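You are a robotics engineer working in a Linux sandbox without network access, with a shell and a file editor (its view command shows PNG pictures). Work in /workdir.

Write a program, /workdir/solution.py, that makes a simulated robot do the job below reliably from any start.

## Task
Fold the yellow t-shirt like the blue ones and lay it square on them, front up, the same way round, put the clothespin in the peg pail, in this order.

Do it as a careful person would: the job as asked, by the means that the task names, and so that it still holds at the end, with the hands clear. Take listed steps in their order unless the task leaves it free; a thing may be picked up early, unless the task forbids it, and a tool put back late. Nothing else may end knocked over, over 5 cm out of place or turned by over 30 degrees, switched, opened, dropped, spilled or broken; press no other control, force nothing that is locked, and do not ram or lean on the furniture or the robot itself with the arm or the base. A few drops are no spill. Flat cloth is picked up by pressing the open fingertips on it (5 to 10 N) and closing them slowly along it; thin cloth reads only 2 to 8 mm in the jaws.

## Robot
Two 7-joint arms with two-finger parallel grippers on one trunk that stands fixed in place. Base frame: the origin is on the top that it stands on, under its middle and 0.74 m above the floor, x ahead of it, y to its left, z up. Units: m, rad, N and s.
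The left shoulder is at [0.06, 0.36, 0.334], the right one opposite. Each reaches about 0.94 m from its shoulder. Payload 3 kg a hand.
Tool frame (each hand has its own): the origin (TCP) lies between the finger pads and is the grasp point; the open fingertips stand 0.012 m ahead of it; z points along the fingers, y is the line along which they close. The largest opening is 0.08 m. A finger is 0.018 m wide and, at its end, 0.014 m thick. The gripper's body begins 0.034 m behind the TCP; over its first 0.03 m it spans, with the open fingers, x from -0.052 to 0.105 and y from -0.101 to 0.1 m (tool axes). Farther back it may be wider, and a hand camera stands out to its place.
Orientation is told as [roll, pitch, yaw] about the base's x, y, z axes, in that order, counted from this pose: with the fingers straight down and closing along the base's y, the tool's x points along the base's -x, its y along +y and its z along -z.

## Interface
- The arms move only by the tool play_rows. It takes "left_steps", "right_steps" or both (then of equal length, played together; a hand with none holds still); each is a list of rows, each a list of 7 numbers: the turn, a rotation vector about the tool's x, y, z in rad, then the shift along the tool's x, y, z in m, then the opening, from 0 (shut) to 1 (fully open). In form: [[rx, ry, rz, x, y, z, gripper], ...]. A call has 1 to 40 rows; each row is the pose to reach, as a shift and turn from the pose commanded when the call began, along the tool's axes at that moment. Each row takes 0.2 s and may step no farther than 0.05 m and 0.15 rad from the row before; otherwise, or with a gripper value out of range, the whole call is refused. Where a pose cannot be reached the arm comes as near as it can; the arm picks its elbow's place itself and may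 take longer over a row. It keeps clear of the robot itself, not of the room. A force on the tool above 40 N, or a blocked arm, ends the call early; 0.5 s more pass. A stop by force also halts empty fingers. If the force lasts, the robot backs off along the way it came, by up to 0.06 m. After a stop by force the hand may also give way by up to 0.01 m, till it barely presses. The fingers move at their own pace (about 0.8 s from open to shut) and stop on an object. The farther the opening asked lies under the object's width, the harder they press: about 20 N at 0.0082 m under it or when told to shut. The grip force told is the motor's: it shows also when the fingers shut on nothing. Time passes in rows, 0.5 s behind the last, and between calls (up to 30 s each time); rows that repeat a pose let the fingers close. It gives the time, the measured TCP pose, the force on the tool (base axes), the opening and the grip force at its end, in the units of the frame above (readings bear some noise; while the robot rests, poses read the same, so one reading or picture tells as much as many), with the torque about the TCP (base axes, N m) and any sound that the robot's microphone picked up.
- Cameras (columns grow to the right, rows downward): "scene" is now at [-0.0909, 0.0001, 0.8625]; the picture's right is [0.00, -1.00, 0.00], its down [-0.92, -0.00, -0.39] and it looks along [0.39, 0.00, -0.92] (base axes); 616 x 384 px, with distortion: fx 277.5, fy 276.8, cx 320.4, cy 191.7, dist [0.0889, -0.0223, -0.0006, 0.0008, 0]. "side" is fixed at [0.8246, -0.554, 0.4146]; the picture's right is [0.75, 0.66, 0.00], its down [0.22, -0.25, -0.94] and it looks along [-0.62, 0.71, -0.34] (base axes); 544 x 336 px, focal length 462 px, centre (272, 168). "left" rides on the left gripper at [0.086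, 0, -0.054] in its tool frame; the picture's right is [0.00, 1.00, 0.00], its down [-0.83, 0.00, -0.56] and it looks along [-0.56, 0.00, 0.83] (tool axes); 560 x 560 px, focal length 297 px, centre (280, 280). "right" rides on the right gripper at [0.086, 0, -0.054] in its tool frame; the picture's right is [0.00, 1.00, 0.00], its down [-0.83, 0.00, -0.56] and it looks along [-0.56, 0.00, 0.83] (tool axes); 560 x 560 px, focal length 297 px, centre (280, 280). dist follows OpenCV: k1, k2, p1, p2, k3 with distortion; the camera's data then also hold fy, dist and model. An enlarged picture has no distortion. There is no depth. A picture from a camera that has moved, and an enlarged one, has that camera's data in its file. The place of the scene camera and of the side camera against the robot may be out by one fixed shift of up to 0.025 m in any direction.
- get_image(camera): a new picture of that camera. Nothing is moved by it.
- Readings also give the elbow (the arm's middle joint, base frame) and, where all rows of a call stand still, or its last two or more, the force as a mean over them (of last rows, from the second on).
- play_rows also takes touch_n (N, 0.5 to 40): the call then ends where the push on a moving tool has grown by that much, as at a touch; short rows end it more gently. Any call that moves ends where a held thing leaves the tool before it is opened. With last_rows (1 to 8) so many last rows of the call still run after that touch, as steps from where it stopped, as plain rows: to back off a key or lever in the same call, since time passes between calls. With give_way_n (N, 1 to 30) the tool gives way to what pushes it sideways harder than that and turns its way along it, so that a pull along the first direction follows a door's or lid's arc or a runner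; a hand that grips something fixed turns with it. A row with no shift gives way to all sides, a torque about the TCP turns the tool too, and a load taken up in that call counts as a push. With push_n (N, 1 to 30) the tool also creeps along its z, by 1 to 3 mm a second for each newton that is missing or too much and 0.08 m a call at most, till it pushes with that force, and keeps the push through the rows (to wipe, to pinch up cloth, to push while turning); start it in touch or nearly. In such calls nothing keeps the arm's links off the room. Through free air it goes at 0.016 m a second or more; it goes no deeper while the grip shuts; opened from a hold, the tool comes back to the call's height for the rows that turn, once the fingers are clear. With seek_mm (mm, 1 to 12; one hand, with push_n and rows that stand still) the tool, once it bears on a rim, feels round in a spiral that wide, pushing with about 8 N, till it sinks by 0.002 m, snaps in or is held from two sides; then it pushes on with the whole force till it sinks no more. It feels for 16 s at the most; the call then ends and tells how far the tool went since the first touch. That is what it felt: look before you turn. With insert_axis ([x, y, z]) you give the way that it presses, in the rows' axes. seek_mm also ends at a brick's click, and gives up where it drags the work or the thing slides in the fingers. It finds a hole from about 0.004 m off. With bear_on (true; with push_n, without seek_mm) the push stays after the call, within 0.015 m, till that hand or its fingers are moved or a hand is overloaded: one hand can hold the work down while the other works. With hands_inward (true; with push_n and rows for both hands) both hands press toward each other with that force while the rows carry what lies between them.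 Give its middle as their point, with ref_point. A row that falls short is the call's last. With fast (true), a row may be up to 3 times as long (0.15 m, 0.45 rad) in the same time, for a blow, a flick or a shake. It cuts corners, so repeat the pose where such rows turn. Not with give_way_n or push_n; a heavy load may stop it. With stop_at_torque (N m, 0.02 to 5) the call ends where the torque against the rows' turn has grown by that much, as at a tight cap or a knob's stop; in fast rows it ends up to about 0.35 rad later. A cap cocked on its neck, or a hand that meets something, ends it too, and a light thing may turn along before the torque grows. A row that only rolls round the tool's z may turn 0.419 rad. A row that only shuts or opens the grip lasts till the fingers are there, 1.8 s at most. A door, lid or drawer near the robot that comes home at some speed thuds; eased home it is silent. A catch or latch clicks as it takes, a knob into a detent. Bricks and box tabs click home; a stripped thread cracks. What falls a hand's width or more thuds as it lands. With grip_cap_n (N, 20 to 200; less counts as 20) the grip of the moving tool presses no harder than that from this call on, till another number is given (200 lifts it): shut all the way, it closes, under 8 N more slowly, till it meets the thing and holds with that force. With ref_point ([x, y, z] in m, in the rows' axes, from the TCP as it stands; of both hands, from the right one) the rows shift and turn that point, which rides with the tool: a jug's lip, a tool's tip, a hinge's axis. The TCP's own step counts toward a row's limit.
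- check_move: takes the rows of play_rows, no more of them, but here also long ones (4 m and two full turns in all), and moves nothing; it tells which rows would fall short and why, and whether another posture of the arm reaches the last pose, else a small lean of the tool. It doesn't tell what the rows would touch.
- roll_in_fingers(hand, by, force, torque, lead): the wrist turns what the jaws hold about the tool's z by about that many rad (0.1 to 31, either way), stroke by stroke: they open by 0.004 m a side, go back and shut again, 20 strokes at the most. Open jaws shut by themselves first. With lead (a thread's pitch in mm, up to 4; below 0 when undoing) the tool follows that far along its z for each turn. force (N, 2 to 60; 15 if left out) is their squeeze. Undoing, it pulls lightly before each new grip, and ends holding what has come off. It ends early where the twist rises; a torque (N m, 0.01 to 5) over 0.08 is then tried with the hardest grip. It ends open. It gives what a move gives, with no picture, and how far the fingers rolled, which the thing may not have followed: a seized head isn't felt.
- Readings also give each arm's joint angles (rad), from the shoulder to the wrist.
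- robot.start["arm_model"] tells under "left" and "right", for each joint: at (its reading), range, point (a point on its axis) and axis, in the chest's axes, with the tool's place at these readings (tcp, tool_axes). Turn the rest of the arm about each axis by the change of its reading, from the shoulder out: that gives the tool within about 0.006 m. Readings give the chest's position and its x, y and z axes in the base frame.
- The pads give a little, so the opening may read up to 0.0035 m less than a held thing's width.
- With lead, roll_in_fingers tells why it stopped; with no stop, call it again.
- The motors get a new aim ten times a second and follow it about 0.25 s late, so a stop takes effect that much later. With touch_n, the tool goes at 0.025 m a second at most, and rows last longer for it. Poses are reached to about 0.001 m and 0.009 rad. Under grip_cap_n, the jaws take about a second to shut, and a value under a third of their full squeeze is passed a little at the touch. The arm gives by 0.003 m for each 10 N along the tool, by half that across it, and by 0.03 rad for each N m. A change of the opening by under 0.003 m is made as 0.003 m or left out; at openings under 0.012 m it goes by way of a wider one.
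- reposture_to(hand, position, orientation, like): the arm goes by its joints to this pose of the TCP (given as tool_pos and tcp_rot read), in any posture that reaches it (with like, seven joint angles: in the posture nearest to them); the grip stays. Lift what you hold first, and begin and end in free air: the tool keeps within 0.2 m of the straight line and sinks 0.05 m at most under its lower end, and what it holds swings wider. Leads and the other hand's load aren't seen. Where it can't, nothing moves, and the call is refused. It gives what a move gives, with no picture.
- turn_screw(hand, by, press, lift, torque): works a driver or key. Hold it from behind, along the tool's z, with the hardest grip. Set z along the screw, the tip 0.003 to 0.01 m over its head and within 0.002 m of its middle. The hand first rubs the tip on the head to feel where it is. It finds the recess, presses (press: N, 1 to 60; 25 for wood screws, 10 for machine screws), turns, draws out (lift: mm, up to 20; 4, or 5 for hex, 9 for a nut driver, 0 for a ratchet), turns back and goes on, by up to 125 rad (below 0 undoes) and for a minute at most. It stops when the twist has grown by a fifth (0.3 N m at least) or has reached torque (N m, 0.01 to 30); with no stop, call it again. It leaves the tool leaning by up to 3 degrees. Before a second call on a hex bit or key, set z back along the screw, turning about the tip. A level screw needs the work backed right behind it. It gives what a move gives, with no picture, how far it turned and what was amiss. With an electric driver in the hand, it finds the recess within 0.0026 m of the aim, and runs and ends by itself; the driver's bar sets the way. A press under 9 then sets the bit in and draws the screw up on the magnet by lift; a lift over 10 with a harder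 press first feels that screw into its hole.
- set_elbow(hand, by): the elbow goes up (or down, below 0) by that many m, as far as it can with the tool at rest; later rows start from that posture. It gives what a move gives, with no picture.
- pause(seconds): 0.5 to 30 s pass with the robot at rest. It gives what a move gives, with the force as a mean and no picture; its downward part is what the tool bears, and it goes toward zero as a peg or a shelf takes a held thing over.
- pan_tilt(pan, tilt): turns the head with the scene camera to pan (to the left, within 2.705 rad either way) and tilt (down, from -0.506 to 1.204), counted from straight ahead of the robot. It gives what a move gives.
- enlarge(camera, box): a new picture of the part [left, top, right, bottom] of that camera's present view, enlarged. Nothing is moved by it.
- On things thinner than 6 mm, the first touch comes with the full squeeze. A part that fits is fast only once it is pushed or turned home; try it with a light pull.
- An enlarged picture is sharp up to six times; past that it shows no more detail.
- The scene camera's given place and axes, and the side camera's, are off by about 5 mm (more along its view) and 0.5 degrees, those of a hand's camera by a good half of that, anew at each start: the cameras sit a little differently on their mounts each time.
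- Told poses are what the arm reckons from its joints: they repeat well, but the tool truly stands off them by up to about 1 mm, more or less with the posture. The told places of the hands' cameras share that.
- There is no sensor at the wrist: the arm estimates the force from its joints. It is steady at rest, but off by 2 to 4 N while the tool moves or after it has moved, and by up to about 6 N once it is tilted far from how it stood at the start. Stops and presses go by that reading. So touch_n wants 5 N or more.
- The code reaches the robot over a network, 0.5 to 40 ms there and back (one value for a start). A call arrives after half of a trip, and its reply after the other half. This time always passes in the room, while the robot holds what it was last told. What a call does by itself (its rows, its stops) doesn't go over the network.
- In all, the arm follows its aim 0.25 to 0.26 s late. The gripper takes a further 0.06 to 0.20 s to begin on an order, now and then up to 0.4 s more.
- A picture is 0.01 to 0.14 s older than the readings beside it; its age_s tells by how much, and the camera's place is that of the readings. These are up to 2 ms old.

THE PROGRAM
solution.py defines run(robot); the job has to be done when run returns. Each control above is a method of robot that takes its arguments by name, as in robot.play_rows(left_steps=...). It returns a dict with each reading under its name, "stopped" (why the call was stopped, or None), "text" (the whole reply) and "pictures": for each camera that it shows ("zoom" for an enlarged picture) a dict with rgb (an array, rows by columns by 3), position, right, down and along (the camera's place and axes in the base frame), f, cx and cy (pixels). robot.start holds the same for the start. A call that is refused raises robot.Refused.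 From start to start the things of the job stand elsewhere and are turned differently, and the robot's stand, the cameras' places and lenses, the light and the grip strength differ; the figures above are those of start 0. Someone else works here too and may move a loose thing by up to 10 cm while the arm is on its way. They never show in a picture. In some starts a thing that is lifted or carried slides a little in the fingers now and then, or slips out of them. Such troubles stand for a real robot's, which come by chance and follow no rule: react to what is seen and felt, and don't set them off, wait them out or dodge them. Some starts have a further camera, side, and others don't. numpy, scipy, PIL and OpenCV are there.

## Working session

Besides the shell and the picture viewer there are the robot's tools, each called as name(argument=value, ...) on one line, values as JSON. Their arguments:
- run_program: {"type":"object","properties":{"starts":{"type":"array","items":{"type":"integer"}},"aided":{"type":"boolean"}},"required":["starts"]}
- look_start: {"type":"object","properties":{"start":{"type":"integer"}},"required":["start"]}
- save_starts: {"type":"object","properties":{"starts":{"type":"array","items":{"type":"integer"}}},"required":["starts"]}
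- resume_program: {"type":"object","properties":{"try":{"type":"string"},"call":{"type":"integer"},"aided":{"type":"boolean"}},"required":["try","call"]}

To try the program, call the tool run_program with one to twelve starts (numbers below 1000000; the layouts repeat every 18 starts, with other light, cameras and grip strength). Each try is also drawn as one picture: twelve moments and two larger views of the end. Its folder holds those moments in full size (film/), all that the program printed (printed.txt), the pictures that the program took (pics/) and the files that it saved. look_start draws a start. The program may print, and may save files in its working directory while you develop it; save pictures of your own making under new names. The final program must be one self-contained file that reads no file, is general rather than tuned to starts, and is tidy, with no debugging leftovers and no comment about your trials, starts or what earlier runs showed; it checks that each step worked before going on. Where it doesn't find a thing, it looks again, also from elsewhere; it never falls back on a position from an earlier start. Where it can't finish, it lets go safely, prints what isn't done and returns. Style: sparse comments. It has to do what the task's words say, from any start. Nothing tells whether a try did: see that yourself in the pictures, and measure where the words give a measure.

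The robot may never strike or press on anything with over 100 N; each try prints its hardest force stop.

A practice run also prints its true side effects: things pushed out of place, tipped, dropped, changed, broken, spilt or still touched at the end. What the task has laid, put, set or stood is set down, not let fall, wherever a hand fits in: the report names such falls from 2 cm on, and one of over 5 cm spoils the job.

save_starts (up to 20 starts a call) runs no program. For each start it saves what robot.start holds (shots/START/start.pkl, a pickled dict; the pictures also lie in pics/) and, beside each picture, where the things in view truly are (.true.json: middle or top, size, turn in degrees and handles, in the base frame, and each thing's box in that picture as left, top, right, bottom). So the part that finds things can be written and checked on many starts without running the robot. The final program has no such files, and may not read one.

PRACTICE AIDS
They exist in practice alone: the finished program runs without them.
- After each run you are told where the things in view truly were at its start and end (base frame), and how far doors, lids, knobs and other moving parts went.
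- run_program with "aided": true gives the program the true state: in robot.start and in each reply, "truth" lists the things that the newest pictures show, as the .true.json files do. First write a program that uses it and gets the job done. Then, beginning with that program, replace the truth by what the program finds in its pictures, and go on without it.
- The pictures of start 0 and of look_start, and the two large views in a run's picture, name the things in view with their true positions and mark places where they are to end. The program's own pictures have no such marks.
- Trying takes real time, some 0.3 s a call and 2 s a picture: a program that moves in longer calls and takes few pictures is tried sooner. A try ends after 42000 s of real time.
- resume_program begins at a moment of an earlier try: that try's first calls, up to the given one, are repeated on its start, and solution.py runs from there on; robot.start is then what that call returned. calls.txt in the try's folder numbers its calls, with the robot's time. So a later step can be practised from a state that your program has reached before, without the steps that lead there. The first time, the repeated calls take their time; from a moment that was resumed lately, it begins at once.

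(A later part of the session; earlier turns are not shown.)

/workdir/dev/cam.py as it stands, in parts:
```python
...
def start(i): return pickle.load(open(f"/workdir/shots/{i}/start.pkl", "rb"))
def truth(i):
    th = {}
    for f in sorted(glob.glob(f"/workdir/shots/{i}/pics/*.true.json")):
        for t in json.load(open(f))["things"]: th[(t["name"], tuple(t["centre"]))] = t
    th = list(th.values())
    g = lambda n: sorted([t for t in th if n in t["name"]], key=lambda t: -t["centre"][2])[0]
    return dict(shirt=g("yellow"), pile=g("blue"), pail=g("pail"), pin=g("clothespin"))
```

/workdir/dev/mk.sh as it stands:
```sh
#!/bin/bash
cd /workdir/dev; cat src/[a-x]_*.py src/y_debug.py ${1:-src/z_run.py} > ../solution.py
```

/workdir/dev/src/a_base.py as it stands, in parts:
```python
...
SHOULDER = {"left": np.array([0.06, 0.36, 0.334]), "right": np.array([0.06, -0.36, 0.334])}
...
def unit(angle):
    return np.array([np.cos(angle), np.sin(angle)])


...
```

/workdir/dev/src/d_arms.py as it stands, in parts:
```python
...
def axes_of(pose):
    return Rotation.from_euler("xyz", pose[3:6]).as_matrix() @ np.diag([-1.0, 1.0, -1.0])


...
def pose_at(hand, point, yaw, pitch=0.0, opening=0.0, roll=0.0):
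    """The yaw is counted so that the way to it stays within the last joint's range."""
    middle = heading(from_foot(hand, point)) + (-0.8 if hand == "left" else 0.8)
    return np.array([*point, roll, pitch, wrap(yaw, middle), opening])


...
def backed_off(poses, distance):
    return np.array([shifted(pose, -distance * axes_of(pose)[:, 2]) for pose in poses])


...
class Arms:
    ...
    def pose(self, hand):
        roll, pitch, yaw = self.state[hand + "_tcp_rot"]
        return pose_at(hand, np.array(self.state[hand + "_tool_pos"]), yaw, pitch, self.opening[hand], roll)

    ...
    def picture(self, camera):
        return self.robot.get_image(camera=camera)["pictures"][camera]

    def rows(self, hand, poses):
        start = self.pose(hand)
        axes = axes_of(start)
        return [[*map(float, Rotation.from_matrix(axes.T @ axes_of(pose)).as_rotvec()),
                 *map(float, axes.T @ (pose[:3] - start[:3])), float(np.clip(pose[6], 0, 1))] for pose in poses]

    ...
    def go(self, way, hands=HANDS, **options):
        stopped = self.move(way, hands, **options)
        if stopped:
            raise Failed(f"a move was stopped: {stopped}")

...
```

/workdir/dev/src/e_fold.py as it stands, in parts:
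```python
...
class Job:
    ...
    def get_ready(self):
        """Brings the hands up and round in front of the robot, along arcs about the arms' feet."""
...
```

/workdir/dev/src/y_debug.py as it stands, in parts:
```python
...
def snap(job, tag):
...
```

```bash
cd /workdir/dev; cat src/y_debug.py src/z_run.py src/z_exp.py src/z_pin0.py; cat mock.py sheet.py
```

```text
import time as _time, pickle as _pickle
_T0 = _time.time()
_N = [0]
def _fmt(v):
    if isinstance(v, (float, np.floating)): return "%.3f" % v
    if isinstance(v, np.ndarray) and v.dtype.kind == "f": return str(np.round(v, 3).tolist())
    return str(v)
def note(tag, **kw):
    print("##", tag, " ".join(f"{k}={_fmt(v)}" for k, v in kw.items()), flush=True)
def trace(arms, hands, part):
    L = arms.state
    print(f"t={L['time']} wall={_time.time()-_T0:.0f} rows={0 if part is None else len(part)} stop={L['stopped']}")
    for i, h in enumerate(hands):
        err = "" if part is None else " err %.3f/%.2f" % (np.linalg.norm(arms.pose(h)[:3] - part[-1, i, :3]), np.abs(wrap(arms.pose(h)[3:6] - part[-1, i, 3:6])).max())
        print("   ", h[0], _fmt(arms.pose(h)[:6]), err, "F", np.round(L[h + "_contact_force"], 0).tolist(), "op", L[h + "_opening"], "q", np.round(L[h + "_joint angles"], 2).tolist(), "e", np.round(L[h + "_elbow"], 2).tolist())
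    head = L["text"].split("\n")[0]
    if L["stopped"] or "short" in L["text"]: print("    TEXT", L["text"][:500].replace("\n", " | "))
def snap(job, tag):
    _N[0] += 1
    print("-- snap", _N[0], tag)
    tiles = []
    for cam in ("side", "left", "right"):
        try: im = job.robot.get_image(camera=cam)["pictures"][cam]["rgb"]
        except Exception: continue
        tiles.append(cv2.resize(im, (im.shape[1] * 336 // im.shape[0], 336), interpolation=cv2.INTER_AREA))
    im = np.ascontiguousarray(np.hstack(tiles)[..., ::-1])
    cv2.putText(im, f"{_N[0]} {tag}", (5, 20), 0, 0.7, (255, 255, 255), 2)
    cv2.imwrite(f"snap_{_N[0]:02d}.png", im)
def show(tag, job, mask, views, frame):
    _N[0] += 1
    r = job.robot.get_image(camera="scene")
    tr = [t for t in r.get("truth", []) if "yellow" in t["name"] or (tag == "pile" and "blue" in t["name"])]
    print("-- show", _N[0], tag, "frame", _fmt(frame.origin), "%.1f" % np.degrees(frame.angle), [{k: v for k, v in t.items() if k in ("centre", "corners", "top_z", "neck", "yaw", "lies_open")} for t in tr])
    c = GRID[mask].mean(0); f = Frame(c, frame.angle); R = 0.29 if area(mask) > 0.06 else 0.16
    s = np.linspace(-R, R, 560)
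    P = f.origin + s[:, None, None] * f.axes[0] + s[None, :, None] * f.axes[1]
    z = {"pile": 0.04, "laid": 0.055, "bundle": 0.01}.get(tag, 0.004)
    tiles = []
    for v in views:
        im = cv2.remap(v.camera["rgb"], project(v.camera, np.dstack([P, np.full(P.shape[:2], z)])), None, cv2.INTER_LINEAR)[..., ::-1].copy()
        m = lookup(mask, P).astype(np.uint8)
        cv2.drawContours(im, cv2.findContours(m, cv2.RETR_EXTERNAL, cv2.CHAIN_APPROX_NONE)[0], -1, (255, 0, 255), 1)
        def px(p): return tuple(int(x) for x in ((f.local(p) + R) / (2 * R) * 559)[::-1])
        cv2.line(im, px(frame.at(-0.3, 0)), px(frame.at(0.5, 0)), (255, 255, 255), 1)
        if tag in ("laid", "pile", "bundle"):
            cv2.polylines(im, [np.array([px(frame.at(a * 0.1145, b * 0.0945)) for a, b in [(1, 1), (1, -1), (-1, -1), (-1, 1)]])], True, (0, 0, 255))
        tiles.append(im)
    im = np.hstack(tiles)
    cv2.putText(im, f"{_N[0]} {tag}", (5, 20), 0, 0.7, (255, 255, 255), 2)
    cv2.imwrite(f"show_{_N[0]:02d}.png", im)
    _pickle.dump({k: v for k, v in job.__dict__.items() if k not in ("robot", "arms") and not hasattr(v, "__dict__")} | {k: dict(origin=v.origin, angle=v.angle) for k, v in job.__dict__.items() if isinstance(v, Frame)}, open(f"state_{_N[0]:02d}.pkl", "wb"))

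def run(robot):
    job = Job(robot)
    try:
        job.survey()
        job.turn_over()
        job.fold_side()
        job.fold_half()
        job.lay_on_pile()
    except (Failed, robot.Refused) as error:
        print("not done:", error)
        snap(job, "failed")

import sys
def closeup(job, tag):
    _N[0] += 1
    tiles = []
    for cam in ("left", "right"):
        im = job.robot.enlarge(camera=cam, box=[170, 290, 390, 510])["pictures"]["zoom"]["rgb"]
        tiles.append(cv2.resize(im, (336, 336), interpolation=cv2.INTER_AREA))
    im = np.ascontiguousarray(np.hstack(tiles)[..., ::-1])
    cv2.putText(im, f"{_N[0]} {tag}", (5, 20), 0, 0.7, (255, 255, 255), 2)
    cv2.imwrite(f"close_{_N[0]:02d}.png", im)

def tilted(frame, u, w, z, tilt, opening=0.0, lean=0.28):
    z, opening, tilt = (np.broadcast_to(v, 2) for v in (z, opening, tilt))
    poses = pair(frame.at(u[0], w[0], z[0]), frame.at(u[1], w[1], z[1]), frame.angle + np.pi / 2, (-lean, -lean))
    poses[:, 3] = [-tilt[0], tilt[1]]
    poses[:, 6] = opening / 0.08
    return poses


def eased(hand, pose, pitches=(-0.85, 0.3), rolls=(-0.5, 0.5)):
    tries = np.tile(pose, (24 * 21, 1))
    tries[:, 3], tries[:, 4] = (g.ravel() for g in np.meshgrid(np.linspace(*rolls, 21), np.linspace(*pitches, 24)))
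    tries = np.vstack([pose, tries])
    short = np.array([max(0.0, 0.232 - stretch(hand, one), stretch(hand, one) - 0.705) for one in tries])
    return tries[np.argmin(50 * short + np.sum((tries[:, 3:5] - pose[3:5]) ** 2, 1))]

def grab(job, frame, out, edge_u, w, inside, opening, tilt, surface, force=7):
    arms = job.arms
    inside, opening, tilt, surface = (np.array(v, float) for v in (inside, opening, tilt, surface))
    u = edge_u - out * (inside + opening / 2)
    z = surface + 0.012 + (opening / 2 + 0.014) * np.sin(tilt) + 0.004
    poses = tilted(frame, u, w, z, out * tilt, opening)
    above = [within_reach(shifted(poses, height * UP), near) for height, near in ((0.14, 0.3), (0.07, 0), (0.03, 0))]
    arms.go(swing(arms.poses(), above[0]) + above[1:] + [shifted(poses, 0.008 * UP), poses])
    def part(shares, sink):
        steps = {}
        for i, h in enumerate(HANDS):
            steps[h + "_steps"] = [[0, 0, 0, 0, 0, float(sink * (shares[0] - s) * opening[i] / 2 * np.tan(tilt[i]) + 1e-4 * k), float(s * opening[i] / 0.08)] for k, s in enumerate(shares)]
        arms.state = arms.robot.play_rows(**steps, push_n=force)
        arms.opening.update({h: shares[-1] * opening[i] / 0.08 for i, h in enumerate(HANDS)})
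        trace(arms, HANDS, None)
    part([1, 1, 1, 1, 0.7, 0.4, 0.1, 0], 0.5); closeup(job, "shut")
    return u


def wipe(arms, outward, stages):
    poses, outward = arms.poses(), np.append(outward, 0)
    arms.go([shifted(poses, ahead * outward + up * UP, opening / 0.08) for ahead, up, opening in stages], step=0.02)

VAR = {
 54.2: dict(strip=([0.604, 0.176], -134.1), pile=([0.66, 0.335], 328.9)),
 60.7: dict(strip=([0.612, -0.206], 139.1), pile=([0.48, 0.317], 332)),
}
def run(robot):
    sys.stdout = open("log.txt", "w", 1)
    job = Job(robot); arms = job.arms
    arms.opening = {h: 0.45 for h in HANDS}
    v = VAR[min(VAR, key=lambda t: abs(t - robot.start["time"]))]
    strip, length = Frame(v["strip"][0], np.radians(v["strip"][1])), 0.435
    try:
        views = [View(arms.picture(h), 0.005) for h in HANDS]
        mask = cloth_in(views)
        frame = strip.moved(length / 2, 0, np.pi)
        for _ in range(2):
            sides = [border(frame.local(GRID[mask]), 1, sign, -0.18, 0.18) for sign in (1, -1)]
            frame = frame.moved(0, np.mean([np.median(side[:, 1]) for side in sides]), np.mean([slope(side, 1) for side in sides]))
        points = frame.local(GRID[mask])
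        w = np.array([edge(points, 1, sign, 0.15, 0.19) - sign * 0.02 for sign in (1, -1)])
        w = w.mean() + np.array([1, -1]) * max(0.07, (w[0] - w[1]) / 2)
        top = np.array([edge(points, 0, 1, one - 0.01, one + 0.01) for one in w])
        hem = np.array([edge(points, 0, -1, one - 0.01, one + 0.01) for one in w])
        note("half", w=w, top=top, hem=hem)
        start = grab(job, frame, 1, top, w, [0.008] * 2, [0.032] * 2, [0.1] * 2, [0.003] * 2)
        goal = hem + 0.028
        way = []
        for turn in np.linspace(0, np.pi, 11)[1:]:
            share = (1 - np.cos(turn)) / 2
            z = 0.018 + 0.3 * (start - goal).mean() * np.sin(turn) + 0.012 * share
            way.append(tilted(frame, start + share * (goal - start), w, z, 0.1 * (1 - share)))
        way[3:-1] = [within_reach(poses, 0) for poses in way[3:-1]]
        arms.go(way, step=0.035); closeup(job, "over")
        wipe(arms, -frame.axes[0], [(0, 0, 0.013), (0.02, 0, 0.013)]); closeup(job, "wipe")
        wipe(arms, -frame.axes[0], [(0.03, 0, 0.013), (0.035, 0.03, 0.013)]); closeup(job, "wiped")
        arms.go([within_reach(shifted(arms.poses(), 0.05 * UP), 0)])
        bframe = frame.moved(hem.mean() / 2, 0)
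        views = arms.look(bframe.origin, bframe.angle + np.pi / 2, 0.01)
        bundle = Box(cloth_in(views), bframe.angle)
        show("bundle", job, bundle.mask, views, bundle.frame)
        w = np.array([1, -1]) * max(0.07, bundle.width / 2 - 0.022)
        hem_u = bundle.frame.local(frame.at(hem.mean(), 0))[0]
        near = np.array([edge(bundle.points, 0, -1, one - 0.01, one + 0.01) for one in w])
        note("bundle", length=bundle.length, width=bundle.width, hem_u=hem_u, edge=near)
        u = grab(job, bundle.frame, -1, np.full(2, max(hem_u, near.mean())), w, [0.0] * 2, [0.06] * 2, [0.1] * 2, [0.008] * 2)
        arms.go([tilted(bundle.frame, u + 0.025, w, 0.07, 0)], step=0.03); snap(job, "peel")
        hang = bundle.length / 2 - u[0] - 0.03
        arms.go([within_reach(tilted(bundle.frame, u + 0.12, w, 0.19, 0)), within_reach(tilted(bundle.frame, u + 0.15, w, 0.29, 0))], step=0.035)
        pile = Frame(v["pile"][0], np.radians(v["pile"][1]))
        def over(at, height):
            poses = tilted(pile, [at, at], w, PILE_TOP + 0.012 + height, 0)
            return np.array([eased(h, p, (-0.85, -0.28)) for h, p in zip(HANDS, poses)])
        far = bundle.length / 2
        arms.travel(over(far, hang + 0.05), step=0.04); snap(job, "above")
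        arms.go([over(far, hang + 0.01), over(far - 0.04, hang - 0.025), over(far - hang + 0.075, 0.085)], step=0.025); snap(job, "laying")
        arms.go([over(far - hang, 0.016)], step=0.025); closeup(job, "down")
        wipe(arms, -pile.axes[0], [(0, 0, 0.016), (0.01, 0, 0.03), (0.02, 0, 0.05)]); closeup(job, "opened")
        wipe(arms, -pile.axes[0], [(0.04, 0.004, 0.05), (0.045, 0.03, 0.05)]); closeup(job, "wiped")
        arms.go([within_reach(shifted(arms.poses(), 0.05 * UP), 0)])
        views = arms.look(pile.origin, pile.angle + np.pi / 2, PILE_TOP + 0.012)
        laid = Box(cloth_in(views), pile.angle)
        show("laid", job, laid.mask, views, pile)
        note("laid", length=laid.length, width=laid.width, off=pile.local(laid.frame.origin), turn=np.degrees(laid.frame.angle - pile.angle))
        snap(job, "end")
    except (Failed, robot.Refused) as error:
        print("not done:", error)
        snap(job, "failed")

import sys
def like(hand, pose, flip):
    radius, bearing = np.linalg.norm(from_foot(hand, pose)), heading(from_foot(hand, pose))
    reach, drop = radius - 0.088 * np.cos(flip), SHOULDER[hand][2] - pose[2] - 0.207
    span = np.hypot(reach, drop)
    upper, fore = 0.3266, 0.3928
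    elbow = np.pi - np.arccos(np.clip((upper**2 + fore**2 - span**2) / (2 * upper * fore), -1, 1)) + 0.467
    shoulder = np.pi / 2 + np.arctan2(drop, reach) - np.arccos(np.clip((upper**2 + span**2 - fore**2) / (2 * upper * span), -1, 1)) - 0.255
    bend = np.pi - shoulder - elbow
    return [-bearing, shoulder, 0, elbow, flip, bend * np.cos(flip), wrap(pose[5] - bearing + flip, -0.785)]

def run(robot):
    sys.stdout = open("log.txt", "w", 1)
    job = Job(robot); arms = job.arms
    tr = robot.start["truth"]
    pin = [t for t in tr if "clothespin" in t["name"]][0]; pail = [t for t in tr if "pail" in t["name"]][0]
    print("q0", robot.start["left_joint angles"], _fmt(np.array(like("left", arms.pose("left"), 0))), _fmt(arms.pose("left")))
    job.get_ready()
    p = np.array([*pin["centre"][:2], 0.015]); a = np.radians(pin["yaw"])
    hand = "left"
    arms.go([[pose_at("left", np.array([0.42, 0.25, 0.25]), 0, 0, 0.35), pose_at("right", np.array([0.45, -0.4, 0.35]), 0, 0, 0.4)]])
    print("q1", arms.state["left_joint angles"], _fmt(np.array(like("left", arms.pose("left"), 0))), _fmt(arms.pose("left")))
    print("pin", pin["centre"], pin["yaw"], "pail", pail["centre"])
    def clear(pose):
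        r = robot.check_move(**{hand + "_steps": arms.rows(hand, [pose])})["text"]
        return "Y" if "every row" in r else "y" if "another posture" in r else "."
    good = []
    away = np.sign(unit(a) @ from_foot(hand, p))
    for yaw in np.arange(0, 2 * np.pi - 0.01, np.pi / 8):
        line = ""
        for along in (0, 0.02):
            for pitch in (-0.3, 0, 0.3, 0.6):
                pose = pose_at(hand, p + np.append(away * along * unit(a), 0), a + yaw, pitch, 0.35)
                c = clear(pose); line += c
                if c != ".": good.append((abs(wrap(2 * yaw)) + abs(pitch) + along * 10, pose))
            line += " "
        print("%4d" % np.degrees(wrap(a + yaw)), line)
    line = ""
    for yaw in np.arange(0, 2 * np.pi - 0.01, np.pi / 8):
        line += clear(pose_at(hand, np.array([*pail["centre"][:2], 0.05]), yaw, 0, 0.2))
    print("pail", line)
    pose = min(good, key=lambda g: g[0])[1]
    print("chosen", _fmt(pose))
    for flip in (2.4, -2.4):
        hover = shifted(pose, 0.13 * UP)
        try:
            arms.state = robot.reposture_to(hand=hand, position=list(map(float, hover[:3])), orientation=list(map(float, wrap(hover[3:6]))), like=list(map(float, like(hand, hover, flip))))
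        except robot.Refused as e:
            print("refused", e); continue
        print("like", _fmt(np.array(like(hand, hover, flip)))); trace(arms, [hand], None)
        way = [shifted(pose, h * UP) for h in (0.1, 0.07, 0.04, 0.02, 0)]
        print(robot.check_move(left_steps=arms.rows(hand, way))["text"][:250])
        arms.move(way[:4], [hand]); snap(job, "low")
        arms.move([hover], [hand])
import sys, os, io, contextlib, numpy as np, cv2
import cam as C
from scipy.spatial.transform import Rotation as Rot
src=open('/workdir/solution.py').read(); M={}; exec(compile(src,'solution.py','exec'),M)
globals().update({k:v for k,v in M.items() if not k.startswith('__')})
M['snap']=lambda *a:None; M['show']=lambda *a:None; M['trace']=lambda *a:None
HALF=[(0,0),(-.012,.062),(.03,.155),(.088,.252),(.175,.207),(.16,.166),(.435,.1665)]
class Mock:
    class Refused(Exception): pass
    def __init__(s,i):
        s.start=C.start(i); s.t=C.truth(i); s.st={k:v for k,v in s.start.items() if k!='pictures'}; s.time=0
        c=np.array(s.t['shirt']['own_corners']); n=np.array(s.t['shirt']['neck']); f=Frame(n,heading((c[0]+c[1])/2-n))
        s.cloth=[f.at(u,w,0.003) for u,w in HALF]+[f.at(u,-w,0.003) for u,w in HALF[::-1]]
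        s.pile=Frame(s.t['pile']['centre'],np.radians(s.t['pile']['yaw']-90))
        v=View(s.start['pictures']['scene'],0); s.B=s.t['shirt']['neck'][1]>0.1
        s.worst={h:[9,0] for h in HANDS}; s.stage=''; s.log=[]; s.head=s.start['pictures']['scene']
    def cam(s,name):
        if name=='scene': c=dict(s.head)
        else:
            R=axes_of(np.r_[0,0,0,s.st[name+'_tcp_rot']]); p=np.array(s.st[name+'_tool_pos'])
            c=dict(position=p+R@[0.086,0,-0.054],right=R@[0,1,0],down=R@[-0.829,0,-0.559],along=R@[-0.559,0,0.829],f=297,cx=280,cy=280,rgb=np.zeros((560,560,3)))
        im=np.zeros(c['rgb'].shape,np.uint8); im[:]=(170,160,150)
        def poly(P,col):
            P=np.array(P,float); P=np.vstack([np.linspace(a,b,30) for a,b in zip(P,np.roll(P,-1,0))])
            d=P-c['position']; dep=np.maximum(d@c['along'],0.02)
            px=project(c,P) if c.get('dist') is not None else np.stack([280+297*(d@c['right'])/dep,280+297*(d@c['down'])/dep],-1)-0.5
            px=px[~((px[:,0]==-9)&(px[:,1]==-9))]
            if len(px)>2: cv2.fillPoly(im,[np.round(px*16).astype(np.int32)],col,cv2.LINE_AA,4)
        T=Frame((0,0),np.radians(-46)) if s.B else Frame((0,0),0)
        poly([T.at(u,w) for u,w in ([(-.35,-.5),(.41,-.5),(.41,1),(-.35,1)] if s.B else [(-.09,-.72),(.665,-.72),(.665,.58),(-.09,.58)])],(105,130,112))
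        poly([s.pile.at(a*.11,b*.087,0.04) for a,b in [(1,1),(1,-1),(-1,-1),(-1,1)]],(75,105,145))
        poly([s.pile.at(-.075+.015*np.cos(a),.04*np.sin(a),0.04) for a in np.arange(0,6.28,.5)],(45,65,90))
        pc=s.t['pail']['centre']
        for z in np.linspace(0,.085,9): poly([[pc[0]+(.045+z*.176)*np.cos(a),pc[1]+(.045+z*.176)*np.sin(a),z] for a in np.arange(0,6.28,.3)],(180,175,168))
        pf=Frame(s.t['pin']['centre'],np.radians(s.t['pin']['yaw']))
        poly([pf.at(a*.036,b*.006,0.008) for a,b in [(1,1),(1,-1),(-1,-1),(-1,1)]],(170,125,85))
        poly(s.cloth,(200,160,65)); c['rgb']=im; return c
    def get_image(s,camera): return dict(s.st,pictures={camera:s.cam(camera)})
    def play_rows(s,left_steps=None,right_steps=None,**kw):
        st=dict(s.st); seq={}
        for h,rows in (('left',left_steps),('right',right_steps)):
            p0=np.array(st[h+'_tool_pos']); R0=axes_of(np.r_[0,0,0,st[h+'_tcp_rot']])
            if not rows: seq[h]=[np.r_[p0,st[h+'_tcp_rot'],0]]*40; continue
            assert len(rows)<=40; n=len(rows); pp,RR=p0,R0; seq[h]=[]
            for r in rows:
                p=p0+R0@r[3:6]; R=R0@Rot.from_rotvec(r[:3]).as_matrix()
                assert np.linalg.norm(p-pp)<=0.05 and Rot.from_matrix(RR.T@R).magnitude()<=0.15,(h,np.linalg.norm(p-pp),Rot.from_matrix(RR.T@R).magnitude())
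                pp,RR=p,R; e=Rot.from_matrix(R@np.diag([-1.,1,-1])).as_euler('xyz'); P=np.r_[p,e,r[6]]; seq[h].append(P)
                d=stretch(h,P); rad=np.linalg.norm(from_foot(h,P)); rel=np.degrees(pose_at(h,p,e[2])[5]-heading(from_foot(h,P)))*(1 if h=='right' else -1)
                if d<0.225 or d>0.712 or rel<-110 or rel>200: s.log.append((s.stage,h,round(d,3),round(rad,3),round(rel),P[:6].round(2).tolist()))
            st[h+'_tool_pos']=list(p); st[h+'_tcp_rot']=list(e); st[h+'_opening']=max(0.005,r[6]*0.08)
        for a,b in list(zip(seq['left'],seq['right']))[:n]:
            g=min(np.linalg.norm(a[:3]-0.25*axes_of(a)[:,2]-b[:3]+0.25*axes_of(b)[:,2])-0.235,np.linalg.norm(a[:3]-b[:3])-0.12)
            if g<0: s.log.append((s.stage,'hands',round(g,3)))
        s.time+=0.2*n+0.5; st['time']=s.time; s.st=st; return st
def test(i):
    r=Mock(i); job=Job(r)
    def stage(n): r.stage=n; t=r.time; getattr(job,n)(); return round(r.time-t,1)
    T=[stage('survey'),stage('turn_over')]
    f,sd,h=job.strip,job.side,job.half
    r.cloth=[f.at(u,sd*w,0.003) for u,w in HALF+[(.435,-h),(0.003,-h),(-.012,-.062)]]
    T+=[stage('fold_side')]
    r.cloth=[f.at(u,w,0.005) for u,w in [(0,0),(-.012,.062),(.003,h),(.435,h),(.435,-h),(.003,-h),(-.012,-.062)]]
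    T+=[stage('fold_half')]
    r.cloth=[f.at(u,w,0.01) for u,w in [(.215,h),(.435,h),(.435,-h),(.215,-h)]]
    go=job.arms.let_go
    def lg(*a,**k):
        r.cloth=[r.pile.at(a_*.11,b*h,0.055) for a_,b in [(1,1),(1,-1),(-1,-1),(-1,1)]]; return go(*a,**k)
    job.arms.let_go=lg
    T+=[stage('lay_on_pile')]
    print(i,'times',T)
    seen={}
    for l in r.log: seen.setdefault(l[:2],[]).append(l)
    for k,v in seen.items(): print('    ',len(v),min(v,key=lambda l:l[2]) if v[0][2]<0.5 else max(v,key=lambda l:l[2]))
    return r,job
if __name__=='__main__':
    if len(sys.argv)>2 or len(sys.argv)==1: M['note']=lambda tag,**k: (note(tag,**k) if tag=='plan' else None)
    for i in ([int(a) for a in sys.argv[1:]] or range(18)): test(i)
import sys
from PIL import Image
def sheet(files, out, cols=3, w=600):
    ims=[Image.open(f).convert('RGB') for f in files]
    ims=[im.resize((w,int(im.height*w/im.width)),Image.LANCZOS) for im in ims]
    rows=[ims[i:i+cols] for i in range(0,len(ims),cols)]
    W=Image.new('RGB',(w*min(cols,len(ims)),sum(max(i.height for i in r) for r in rows)))
    y=0
    for r in rows:
        for j,im in enumerate(r): W.paste(im,(j*w,y))
        y+=max(i.height for i in r)
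    W.save(out)
if __name__=='__main__':
    sheet(sys.argv[3:], '/workdir/pics/sheet.png', int(sys.argv[1]), int(sys.argv[2]))
```

```bash
cd /workdir; cat dev/cam.py; ls shots/0 shots/0/pics runs; python dev/sheet.py 3 616 $(for i in 0 3 17 5 2 16; do ls shots/$i/pics/*scene.png; done); cat shots/0/pics/*scene.true.json | head -c 2500
```

```text
import numpy as np, cv2, pickle, json, glob
from PIL import Image
def project(cam, pts):
    d = np.asarray(pts, float) - cam["position"]
    depth = np.maximum(d @ cam["along"], 1e-3)
    x, y = d @ cam["right"] / depth, d @ cam["down"] / depth
    if cam.get("dist") is not None:
        k1, k2, p1, p2, k3 = cam["dist"]
        r2 = np.minimum(x * x + y * y, 3.0)
        k = 1 + r2 * (k1 + r2 * (k2 + r2 * k3))
        x, y = x * k + 2 * p1 * x * y + p2 * (r2 + 2 * x * x), y * k + p1 * (r2 + 2 * y * y) + 2 * p2 * x * y
    return np.stack([cam["cx"] + cam["f"] * x, cam["cy"] + cam.get("fy", cam["f"]) * y], -1)
def topdown(cam, z, x0, x1, y0, y1, res):
    X, Y = np.meshgrid(np.arange(x1, x0, -res), np.arange(y1, y0, -res), indexing="ij")
    uv = project(cam, np.stack([X, Y, np.full_like(X, z)], -1)).astype(np.float32)
    return cv2.remap(cam["rgb"], uv[..., 0], uv[..., 1], cv2.INTER_LINEAR)
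def load(path):
    c = json.load(open(path[:-4] + ".json"))
    for k in ("position", "right", "down", "along"): c[k] = np.array(c[k])
    c["rgb"] = np.array(Image.open(path).convert("RGB"))
    return c
def start(i): return pickle.load(open(f"/workdir/shots/{i}/start.pkl", "rb"))
def truth(i):
    th = {}
    for f in sorted(glob.glob(f"/workdir/shots/{i}/pics/*.true.json")):
        for t in json.load(open(f))["things"]: th[(t["name"], tuple(t["centre"]))] = t
    th = list(th.values())
    g = lambda n: sorted([t for t in th if n in t["name"]], key=lambda t: -t["centre"][2])[0]
    return dict(shirt=g("yellow"), pile=g("blue"), pail=g("pail"), pin=g("clothespin"))
runs:
002_start7
003_start0
004_start0
005_start0
006_start0
007_start0
008_start0
009_start0
009_start15
010_start0
010_start12
010_start14
010_start15
010_start2
010_start3
010_start7
010_start8
011_start2
012_start8
013_start8
014_start8
015_start0
015_start16
015_start17
015_start4
016_start0
016_start17
016_start5

shots/0:
pics
start.pkl

shots/0/pics:
000_left.json
000_left.png
000_left.true.json
000_right.json
000_right.png
000_right.true.json
000_scene.json
000_scene.png
000_scene.true.json
000_side.json
000_side.png
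000_side.true.json
{"time_s": 0.0, "things": [{"name": "small yellow t-shirt", "centre": [0.354, -0.155, 0.002], "corners": [[0.604, -0.291, 0.002], [0.563, 0.039, 0.002], [0.209, 0.081, 0.003], [0.272, -0.42, 0.003]], "top_z": 0.008, "own_corners": [[0.604, -0.291, 0.002], [0.563, 0.039, 0.002], [0.209, 0.081, 0.003], [0.272, -0.42, 0.003]], "lies_open": 1.0, "neck": [0.153, -0.18, 0.002], "box": [295, 109, 452, 234]}, {"name": "clothespin", "centre": [0.006, 0.215, 0.005], "size": [0.072, 0.012, 0.01], "yaw": -131.0, "tilt": 0, "foot_top_z": [0.0, 0.01], "box": [240, 265, 261, 286]}, {"name": "peg pail", "centre": [0.199, 0.224, 0.043], "size": [0.124, 0.118, 0.085], "yaw": 154.0, "tilt": 0, "foot_top_z": [0.0, 0.085], "box": [226, 185, 270, 229]}, {"name": "small folded blue t-shirt", "centre": [0.488, 0.245, 0.031], "size": [0.189, 0.229, 0.021], "yaw": 86.0, "tilt": 0, "foot_top_z": [0.021, 0.042], "box": [222, 106, 280, 161]}, {"name": "small folded blue t-shirt", "centre": [0.478, 0.246, 0.01], "size": [0.189, 0.229, 0.021], "yaw": 83.0, "tilt": 0, "foot_top_z": [-0.002, 0.022], "box": [225, 114, 283, 166]}]}
```

View /workdir/pics/sheet.png

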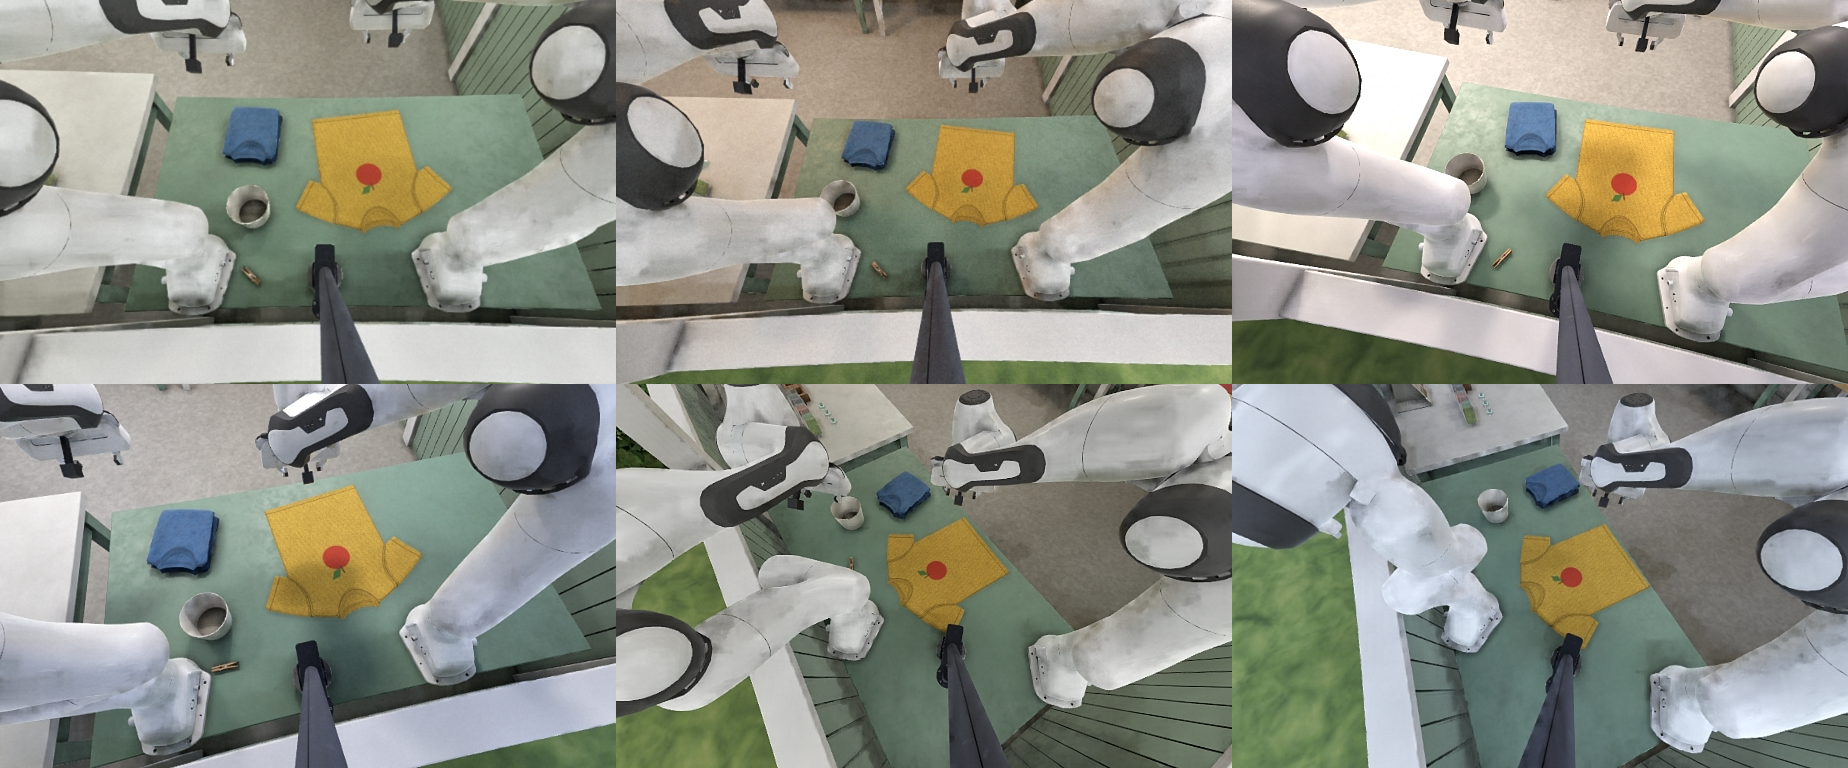

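```bash
cd /workdir/dev; cat > src/z_pin1.py <<'EOF'

import sys
def run(robot):
    sys.stdout = open("log.txt", "w", 1)
    job = Job(robot); arms = job.arms
    tr = robot.start["truth"]
    pin = [t for t in tr if "clothespin" in t["name"]][0]; pail = [t for t in tr if "pail" in t["name"]][0]
    job.get_ready()
    p = np.array([*pin["centre"][:2], 0.015]); a = np.radians(pin["yaw"])
    def park(b, r=0.5, z=0.4): return pose_at("left", np.append(SHOULDER["left"][:2] + r * unit(b), z), b, 0, 0.4)
    for b in (0.4, 0.8, 1.1, 1.4): arms.go([park(b)], ["left"])
    hand = "right"
    arms.go([pose_at("right", np.array([0.35, 0.0, 0.25]), 1.5, 0, 0.35)], [hand])
    print("pin", pin["centre"], pin["yaw"], "pail", pail["centre"])
    snap(job, "parked"); cv2.imwrite("scene.png", arms.picture("scene")["rgb"][..., ::-1])
    texts = {}
    def clear(pose, drop=0.08):
        mid = pose.copy(); mid[:3] = [0.3, 0.08, 0.2]
        way = [mid, backed_off([pose], drop)[0], pose]
        try: r = robot.check_move(**{hand + "_steps": arms.rows(hand, way)})["text"]
        except robot.Refused as e: r = str(e)
        k = "Y" if "every row" in r else "y" if "another posture" in r else "o" if "other arm" in r else "b" if "body" in r else "."
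        if k not in texts: texts[k] = r
        return k
    opening = np.array([0.8, -0.6])
    away = np.sign(unit(a) @ opening)
    pitches = (-0.9, -0.6, -0.3, 0, 0.3, 0.6)
    for flip in (0, np.pi):
        for d in (-0.45, -0.22, 0, 0.22, 0.45):
            line = ""
            yaw = a + flip + d
            roll = 0.15 * np.sign(-unit(yaw + np.pi / 2) @ opening)
            for along in (0, 0.02):
                for pitch in pitches:
                    line += clear(pose_at(hand, p + np.append(away * along * unit(a), 0), yaw, pitch, 0.35, roll))
                line += " "
            print("%4d d=%.2f" % (np.degrees(pose_at(hand, p, yaw)[5]), d), line)
    print("drag")
    for lean_to in (-0.9, -0.45, 0.0):
        for lean in (0.35, 0.7):
            line = ""
            for yaw in np.arange(0, 2 * np.pi - 0.01, np.pi / 4):
                rel = lean_to - yaw
                line += clear(pose_at(hand, p + [0, 0, 0.01], yaw, lean * np.cos(rel), 0, -lean * np.sin(rel)))
            print(lean_to, lean, line)
    for b in (1.4, 1.0, 0.6, 0.25):
        arms.go([park(b, 0.55)], ["left"])
        print("pail", b, "".join(clear(pose_at(hand, np.array([*pail["centre"][:2], 0.057]), yaw, 0, 0.2)) for yaw in np.arange(0, 2 * np.pi - 0.01, np.pi / 6)))
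    for k, v in texts.items(): print(k, v[:600])
    R = axes_of(pose_at(hand, p, 0, 0.3, 0, 0)); print("pitch .3 z", R[:, 2]); R = axes_of(pose_at(hand, p, 0, 0, 0, 0.3)); print("roll .3 z", R[:, 2])
EOF
./mk.sh src/z_pin1.py; python - <<'EOF'
import sys; sys.path.insert(0,'/workdir/dev')
import cam as C, numpy as np
for i in range(18):
    t=C.truth(i); print(i, t['pin']['centre'][:2], t['pin']['yaw'], t['pail']['centre'][:2], t['pile']['centre'][:2], t['pile']['yaw'])
EOF
```

```text
0 [0.006, 0.215] -131.0 [0.199, 0.224] [0.488, 0.245] 86.0
1 [0.085, 0.127] -64.0 [0.218, 0.263] [0.485, 0.231] 102.0
2 [0.26, 0.461] 21.0 [0.48, 0.533] [0.659, 0.339] 59.0
3 [0.002, 0.194] 46.0 [0.248, 0.344] [0.515, 0.28] 81.0
4 [0.031, 0.178] -93.0 [0.252, 0.304] [0.493, 0.416] 99.0
5 [0.077, 0.225] 90.0 [0.209, 0.248] [0.496, 0.315] 76.0
6 [0.171, 0.106] -157.0 [0.197, 0.24] [0.445, 0.286] 90.0
7 [0.219, 0.595] 127.0 [0.41, 0.525] [0.703, 0.369] 57.0
8 [0.126, 0.07] -74.0 [0.231, 0.306] [0.48, 0.317] 62.0
9 [0.152, 0.052] 74.0 [0.195, 0.238] [0.502, 0.29] 100.0
10 [0.298, 0.483] -27.0 [0.406, 0.596] [0.605, 0.413] 30.0
11 [0.28, 0.48] 73.0 [0.493, 0.562] [0.683, 0.401] 67.0
12 [0.074, 0.193] -140.0 [0.232, 0.315] [0.49, 0.344] 79.0
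13 [0.273, 0.488] 107.0 [0.449, 0.504] [0.674, 0.318] 29.0
14 [0.197, 0.093] -135.0 [0.249, 0.316] [0.488, 0.251] 93.0
15 [0.335, 0.507] 33.0 [0.478, 0.486] [0.67, 0.3] 40.0
16 [0.202, 0.533] -102.0 [0.479, 0.499] [0.707, 0.327] 53.0
17 [0.01, 0.203] -32.0 [0.247, 0.377] [0.491, 0.221] 100.0
```

run_program(starts=[0,3,5,12,17,4], aided=true)

```text
start 0: the program ran to its end; ended at 22 s after 230 calls; force stops 0; side effects: none; picture: runs/017_start0/film.png
truly, at the start (base frame, m): small yellow t-shirt middle [0.354, -0.155, 0.002], its own corners (two of the hem, then the upper outer ends) [[0.604, -0.291, 0.002], [0.563, 0.039, 0.002], [0.209, 0.081, 0.003], [0.272, -0.42, 0.003]], the middle of its top edge [0.153, -0.18, 0.002], 100% lying open; clothespin middle [0.006, 0.215, 0.005], turned -131.0 degrees; peg pail middle [0.199, 0.224, 0.043], turned 154.0 degrees; small folded blue t-shirt middle [0.488, 0.245, 0.031], turned 86.0 degrees; small folded blue t-shirt middle [0.478, 0.246, 0.01], turned 83.0 degrees
truly, at the end (base frame, m): small yellow t-shirt middle [0.354, -0.155, 0.002], its own corners (two of the hem, then the upper outer ends) [[0.604, -0.291, 0.002], [0.563, 0.039, 0.002], [0.209, 0.081, 0.003], [0.272, -0.42, 0.003]], the middle of its top edge [0.153, -0.18, 0.002], 100% lying open; clothespin middle [0.006, 0.215, 0.005], turned -131.0 degrees; peg pail middle [0.199, 0.224, 0.043], turned 154.0 degrees; small folded blue t-shirt middle [0.488, 0.245, 0.031], turned 86.0 degrees; small folded blue t-shirt middle [0.478, 0.246, 0.01], turned 83.0 degrees

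start 3: the program ran to its end; ended at 29 s after 230 calls; force stops 0; side effects: none; picture: runs/017_start3/film.png
truly, at the start (base frame, m): small yellow t-shirt middle [0.374, -0.154, 0.002], its own corners (two of the hem, then the upper outer ends) [[0.576, -0.355, 0.002], [0.629, -0.027, 0.002], [0.301, 0.113, 0.003], [0.22, -0.385, 0.003]], the middle of its top edge [0.174, -0.122, 0.002], 100% lying open; clothespin middle [0.002, 0.194, 0.005], turned 46.0 degrees; peg pail middle [0.248, 0.344, 0.043], turned 65.0 degrees; small folded blue t-shirt middle [0.515, 0.28, 0.031], turned 81.0 degrees; small folded blue t-shirt middle [0.505, 0.284, 0.01], turned 79.0 degrees
truly, at the end (base frame, m): small yellow t-shirt middle [0.374, -0.154, 0.002], its own corners (two of the hem, then the upper outer ends) [[0.576, -0.355, 0.002], [0.629, -0.027, 0.002], [0.301, 0.113, 0.003], [0.22, -0.385, 0.003]], the middle of its top edge [0.174, -0.122, 0.002], 100% lying open; clothespin middle [0.002, 0.194, 0.005], turned 46.0 degrees; peg pail middle [0.248, 0.344, 0.043], turned 65.0 degrees; small folded blue t-shirt middle [0.515, 0.28, 0.031], turned 81.0 degrees; small folded blue t-shirt middle [0.505, 0.284, 0.01], turned 79.0 degrees

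start 5: the program ran to its end; ended at 27 s after 230 calls; force stops 0; side effects: none; picture: runs/017_start5/film.png
truly, at the start (base frame, m): small yellow t-shirt middle [0.36, -0.145, 0.002], its own corners (two of the hem, then the upper outer ends) [[0.613, -0.277, 0.002], [0.566, 0.053, 0.002], [0.211, 0.089, 0.003], [0.282, -0.411, 0.003]], the middle of its top edge [0.159, -0.173, 0.002], 100% lying open; clothespin middle [0.077, 0.225, 0.005], turned 90.0 degrees; peg pail middle [0.209, 0.248, 0.043], turned -83.0 degrees; small folded blue t-shirt middle [0.496, 0.315, 0.031], turned 76.0 degrees; small folded blue t-shirt middle [0.487, 0.315, 0.01], turned 74.0 degrees
truly, at the end (base frame, m): small yellow t-shirt middle [0.36, -0.145, 0.002], its own corners (two of the hem, then the upper outer ends) [[0.613, -0.277, 0.002], [0.566, 0.053, 0.002], [0.211, 0.089, 0.003], [0.282, -0.411, 0.003]], the middle of its top edge [0.159, -0.173, 0.002], 100% lying open; clothespin middle [0.077, 0.225, 0.005], turned 90.0 degrees; peg pail middle [0.209, 0.248, 0.043], turned -83.0 degrees; small folded blue t-shirt middle [0.496, 0.315, 0.031], turned 76.0 degrees; small folded blue t-shirt middle [0.487, 0.315, 0.01], turned 74.0 degrees

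start 12: the program ran to its end; ended at 29 s after 230 calls; force stops 0; side effects: none; picture: runs/017_start12/film.png
truly, at the start (base frame, m): small yellow t-shirt middle [0.36, -0.099, 0.002], its own corners (two of the hem, then the upper outer ends) [[0.632, -0.183, 0.002], [0.527, 0.133, 0.002], [0.178, 0.105, 0.002], [0.33, -0.374, 0.003]], the middle of its top edge [0.168, -0.162, 0.002], 100% lying open; clothespin middle [0.074, 0.193, 0.005], turned -140.0 degrees; peg pail middle [0.232, 0.315, 0.043], turned 10.0 degrees; small folded blue t-shirt middle [0.49, 0.344, 0.031], turned 79.0 degrees; small folded blue t-shirt middle [0.48, 0.346, 0.01], turned 76.0 degrees
truly, at the end (base frame, m): small yellow t-shirt middle [0.36, -0.099, 0.002], its own corners (two of the hem, then the upper outer ends) [[0.632, -0.183, 0.002], [0.527, 0.133, 0.002], [0.178, 0.105, 0.002], [0.33, -0.374, 0.003]], the middle of its top edge [0.168, -0.162, 0.002], 100% lying open; clothespin middle [0.074, 0.193, 0.005], turned -140.0 degrees; peg pail middle [0.232, 0.315, 0.043], turned 10.0 degrees; small folded blue t-shirt middle [0.49, 0.344, 0.031], turned 79.0 degrees; small folded blue t-shirt middle [0.48, 0.346, 0.01], turned 76.0 degrees

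start 17: the program ran to its end; ended at 30 s after 230 calls; force stops 0; side effects: none; picture: runs/017_start17/film.png
truly, at the start (base frame, m): small yellow t-shirt middle [0.356, -0.142, 0.002], its own corners (two of the hem, then the upper outer ends) [[0.591, -0.303, 0.002], [0.583, 0.03, 0.002], [0.235, 0.107, 0.003], [0.247, -0.397, 0.002]], the middle of its top edge [0.153, -0.147, 0.002], 100% lying open; clothespin middle [0.01, 0.203, 0.005], turned -32.0 degrees; peg pail middle [0.247, 0.377, 0.043], turned 103.0 degrees; small folded blue t-shirt middle [0.491, 0.221, 0.031], turned 100.0 degrees; small folded blue t-shirt middle [0.48, 0.209, 0.01], turned 97.0 degrees
truly, at the end (base frame, m): small yellow t-shirt middle [0.356, -0.142, 0.002], its own corners (two of the hem, then the upper outer ends) [[0.591, -0.303, 0.002], [0.583, 0.03, 0.002], [0.235, 0.107, 0.003], [0.247, -0.397, 0.002]], the middle of its top edge [0.153, -0.147, 0.002], 100% lying open; clothespin middle [0.01, 0.203, 0.005], turned -32.0 degrees; peg pail middle [0.247, 0.377, 0.043], turned 103.0 degrees; small folded blue t-shirt middle [0.491, 0.221, 0.031], turned 100.0 degrees; small folded blue t-shirt middle [0.48, 0.209, 0.01], turned 97.0 degrees

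start 4: the program ran to its end; ended at 22 s after 230 calls; force stops 0; side effects: none; picture: runs/017_start4/film.png
truly, at the start (base frame, m): small yellow t-shirt middle [0.395, -0.056, 0.002], its own corners (two of the hem, then the upper outer ends) [[0.628, -0.221, 0.002], [0.625, 0.112, 0.002], [0.279, 0.195, 0.003], [0.282, -0.309, 0.003]], the middle of its top edge [0.192, -0.057, 0.002], 100% lying open; clothespin middle [0.031, 0.178, 0.005], turned -93.0 degrees; peg pail middle [0.252, 0.304, 0.043], turned 170.0 degrees; small folded blue t-shirt middle [0.493, 0.416, 0.031], turned 99.0 degrees; small folded blue t-shirt middle [0.482, 0.405, 0.01], turned 96.0 degrees
truly, at the end (base frame, m): small yellow t-shirt middle [0.395, -0.056, 0.002], its own corners (two of the hem, then the upper outer ends) [[0.628, -0.221, 0.002], [0.625, 0.112, 0.002], [0.279, 0.195, 0.003], [0.282, -0.309, 0.003]], the middle of its top edge [0.192, -0.057, 0.002], 100% lying open; clothespin middle [0.031, 0.178, 0.005], turned -93.0 degrees; peg pail middle [0.252, 0.304, 0.043], turned 170.0 degrees; small folded blue t-shirt middle [0.493, 0.416, 0.031], turned 99.0 degrees; small folded blue t-shirt middle [0.482, 0.405, 0.01], turned 96.0 degrees
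```

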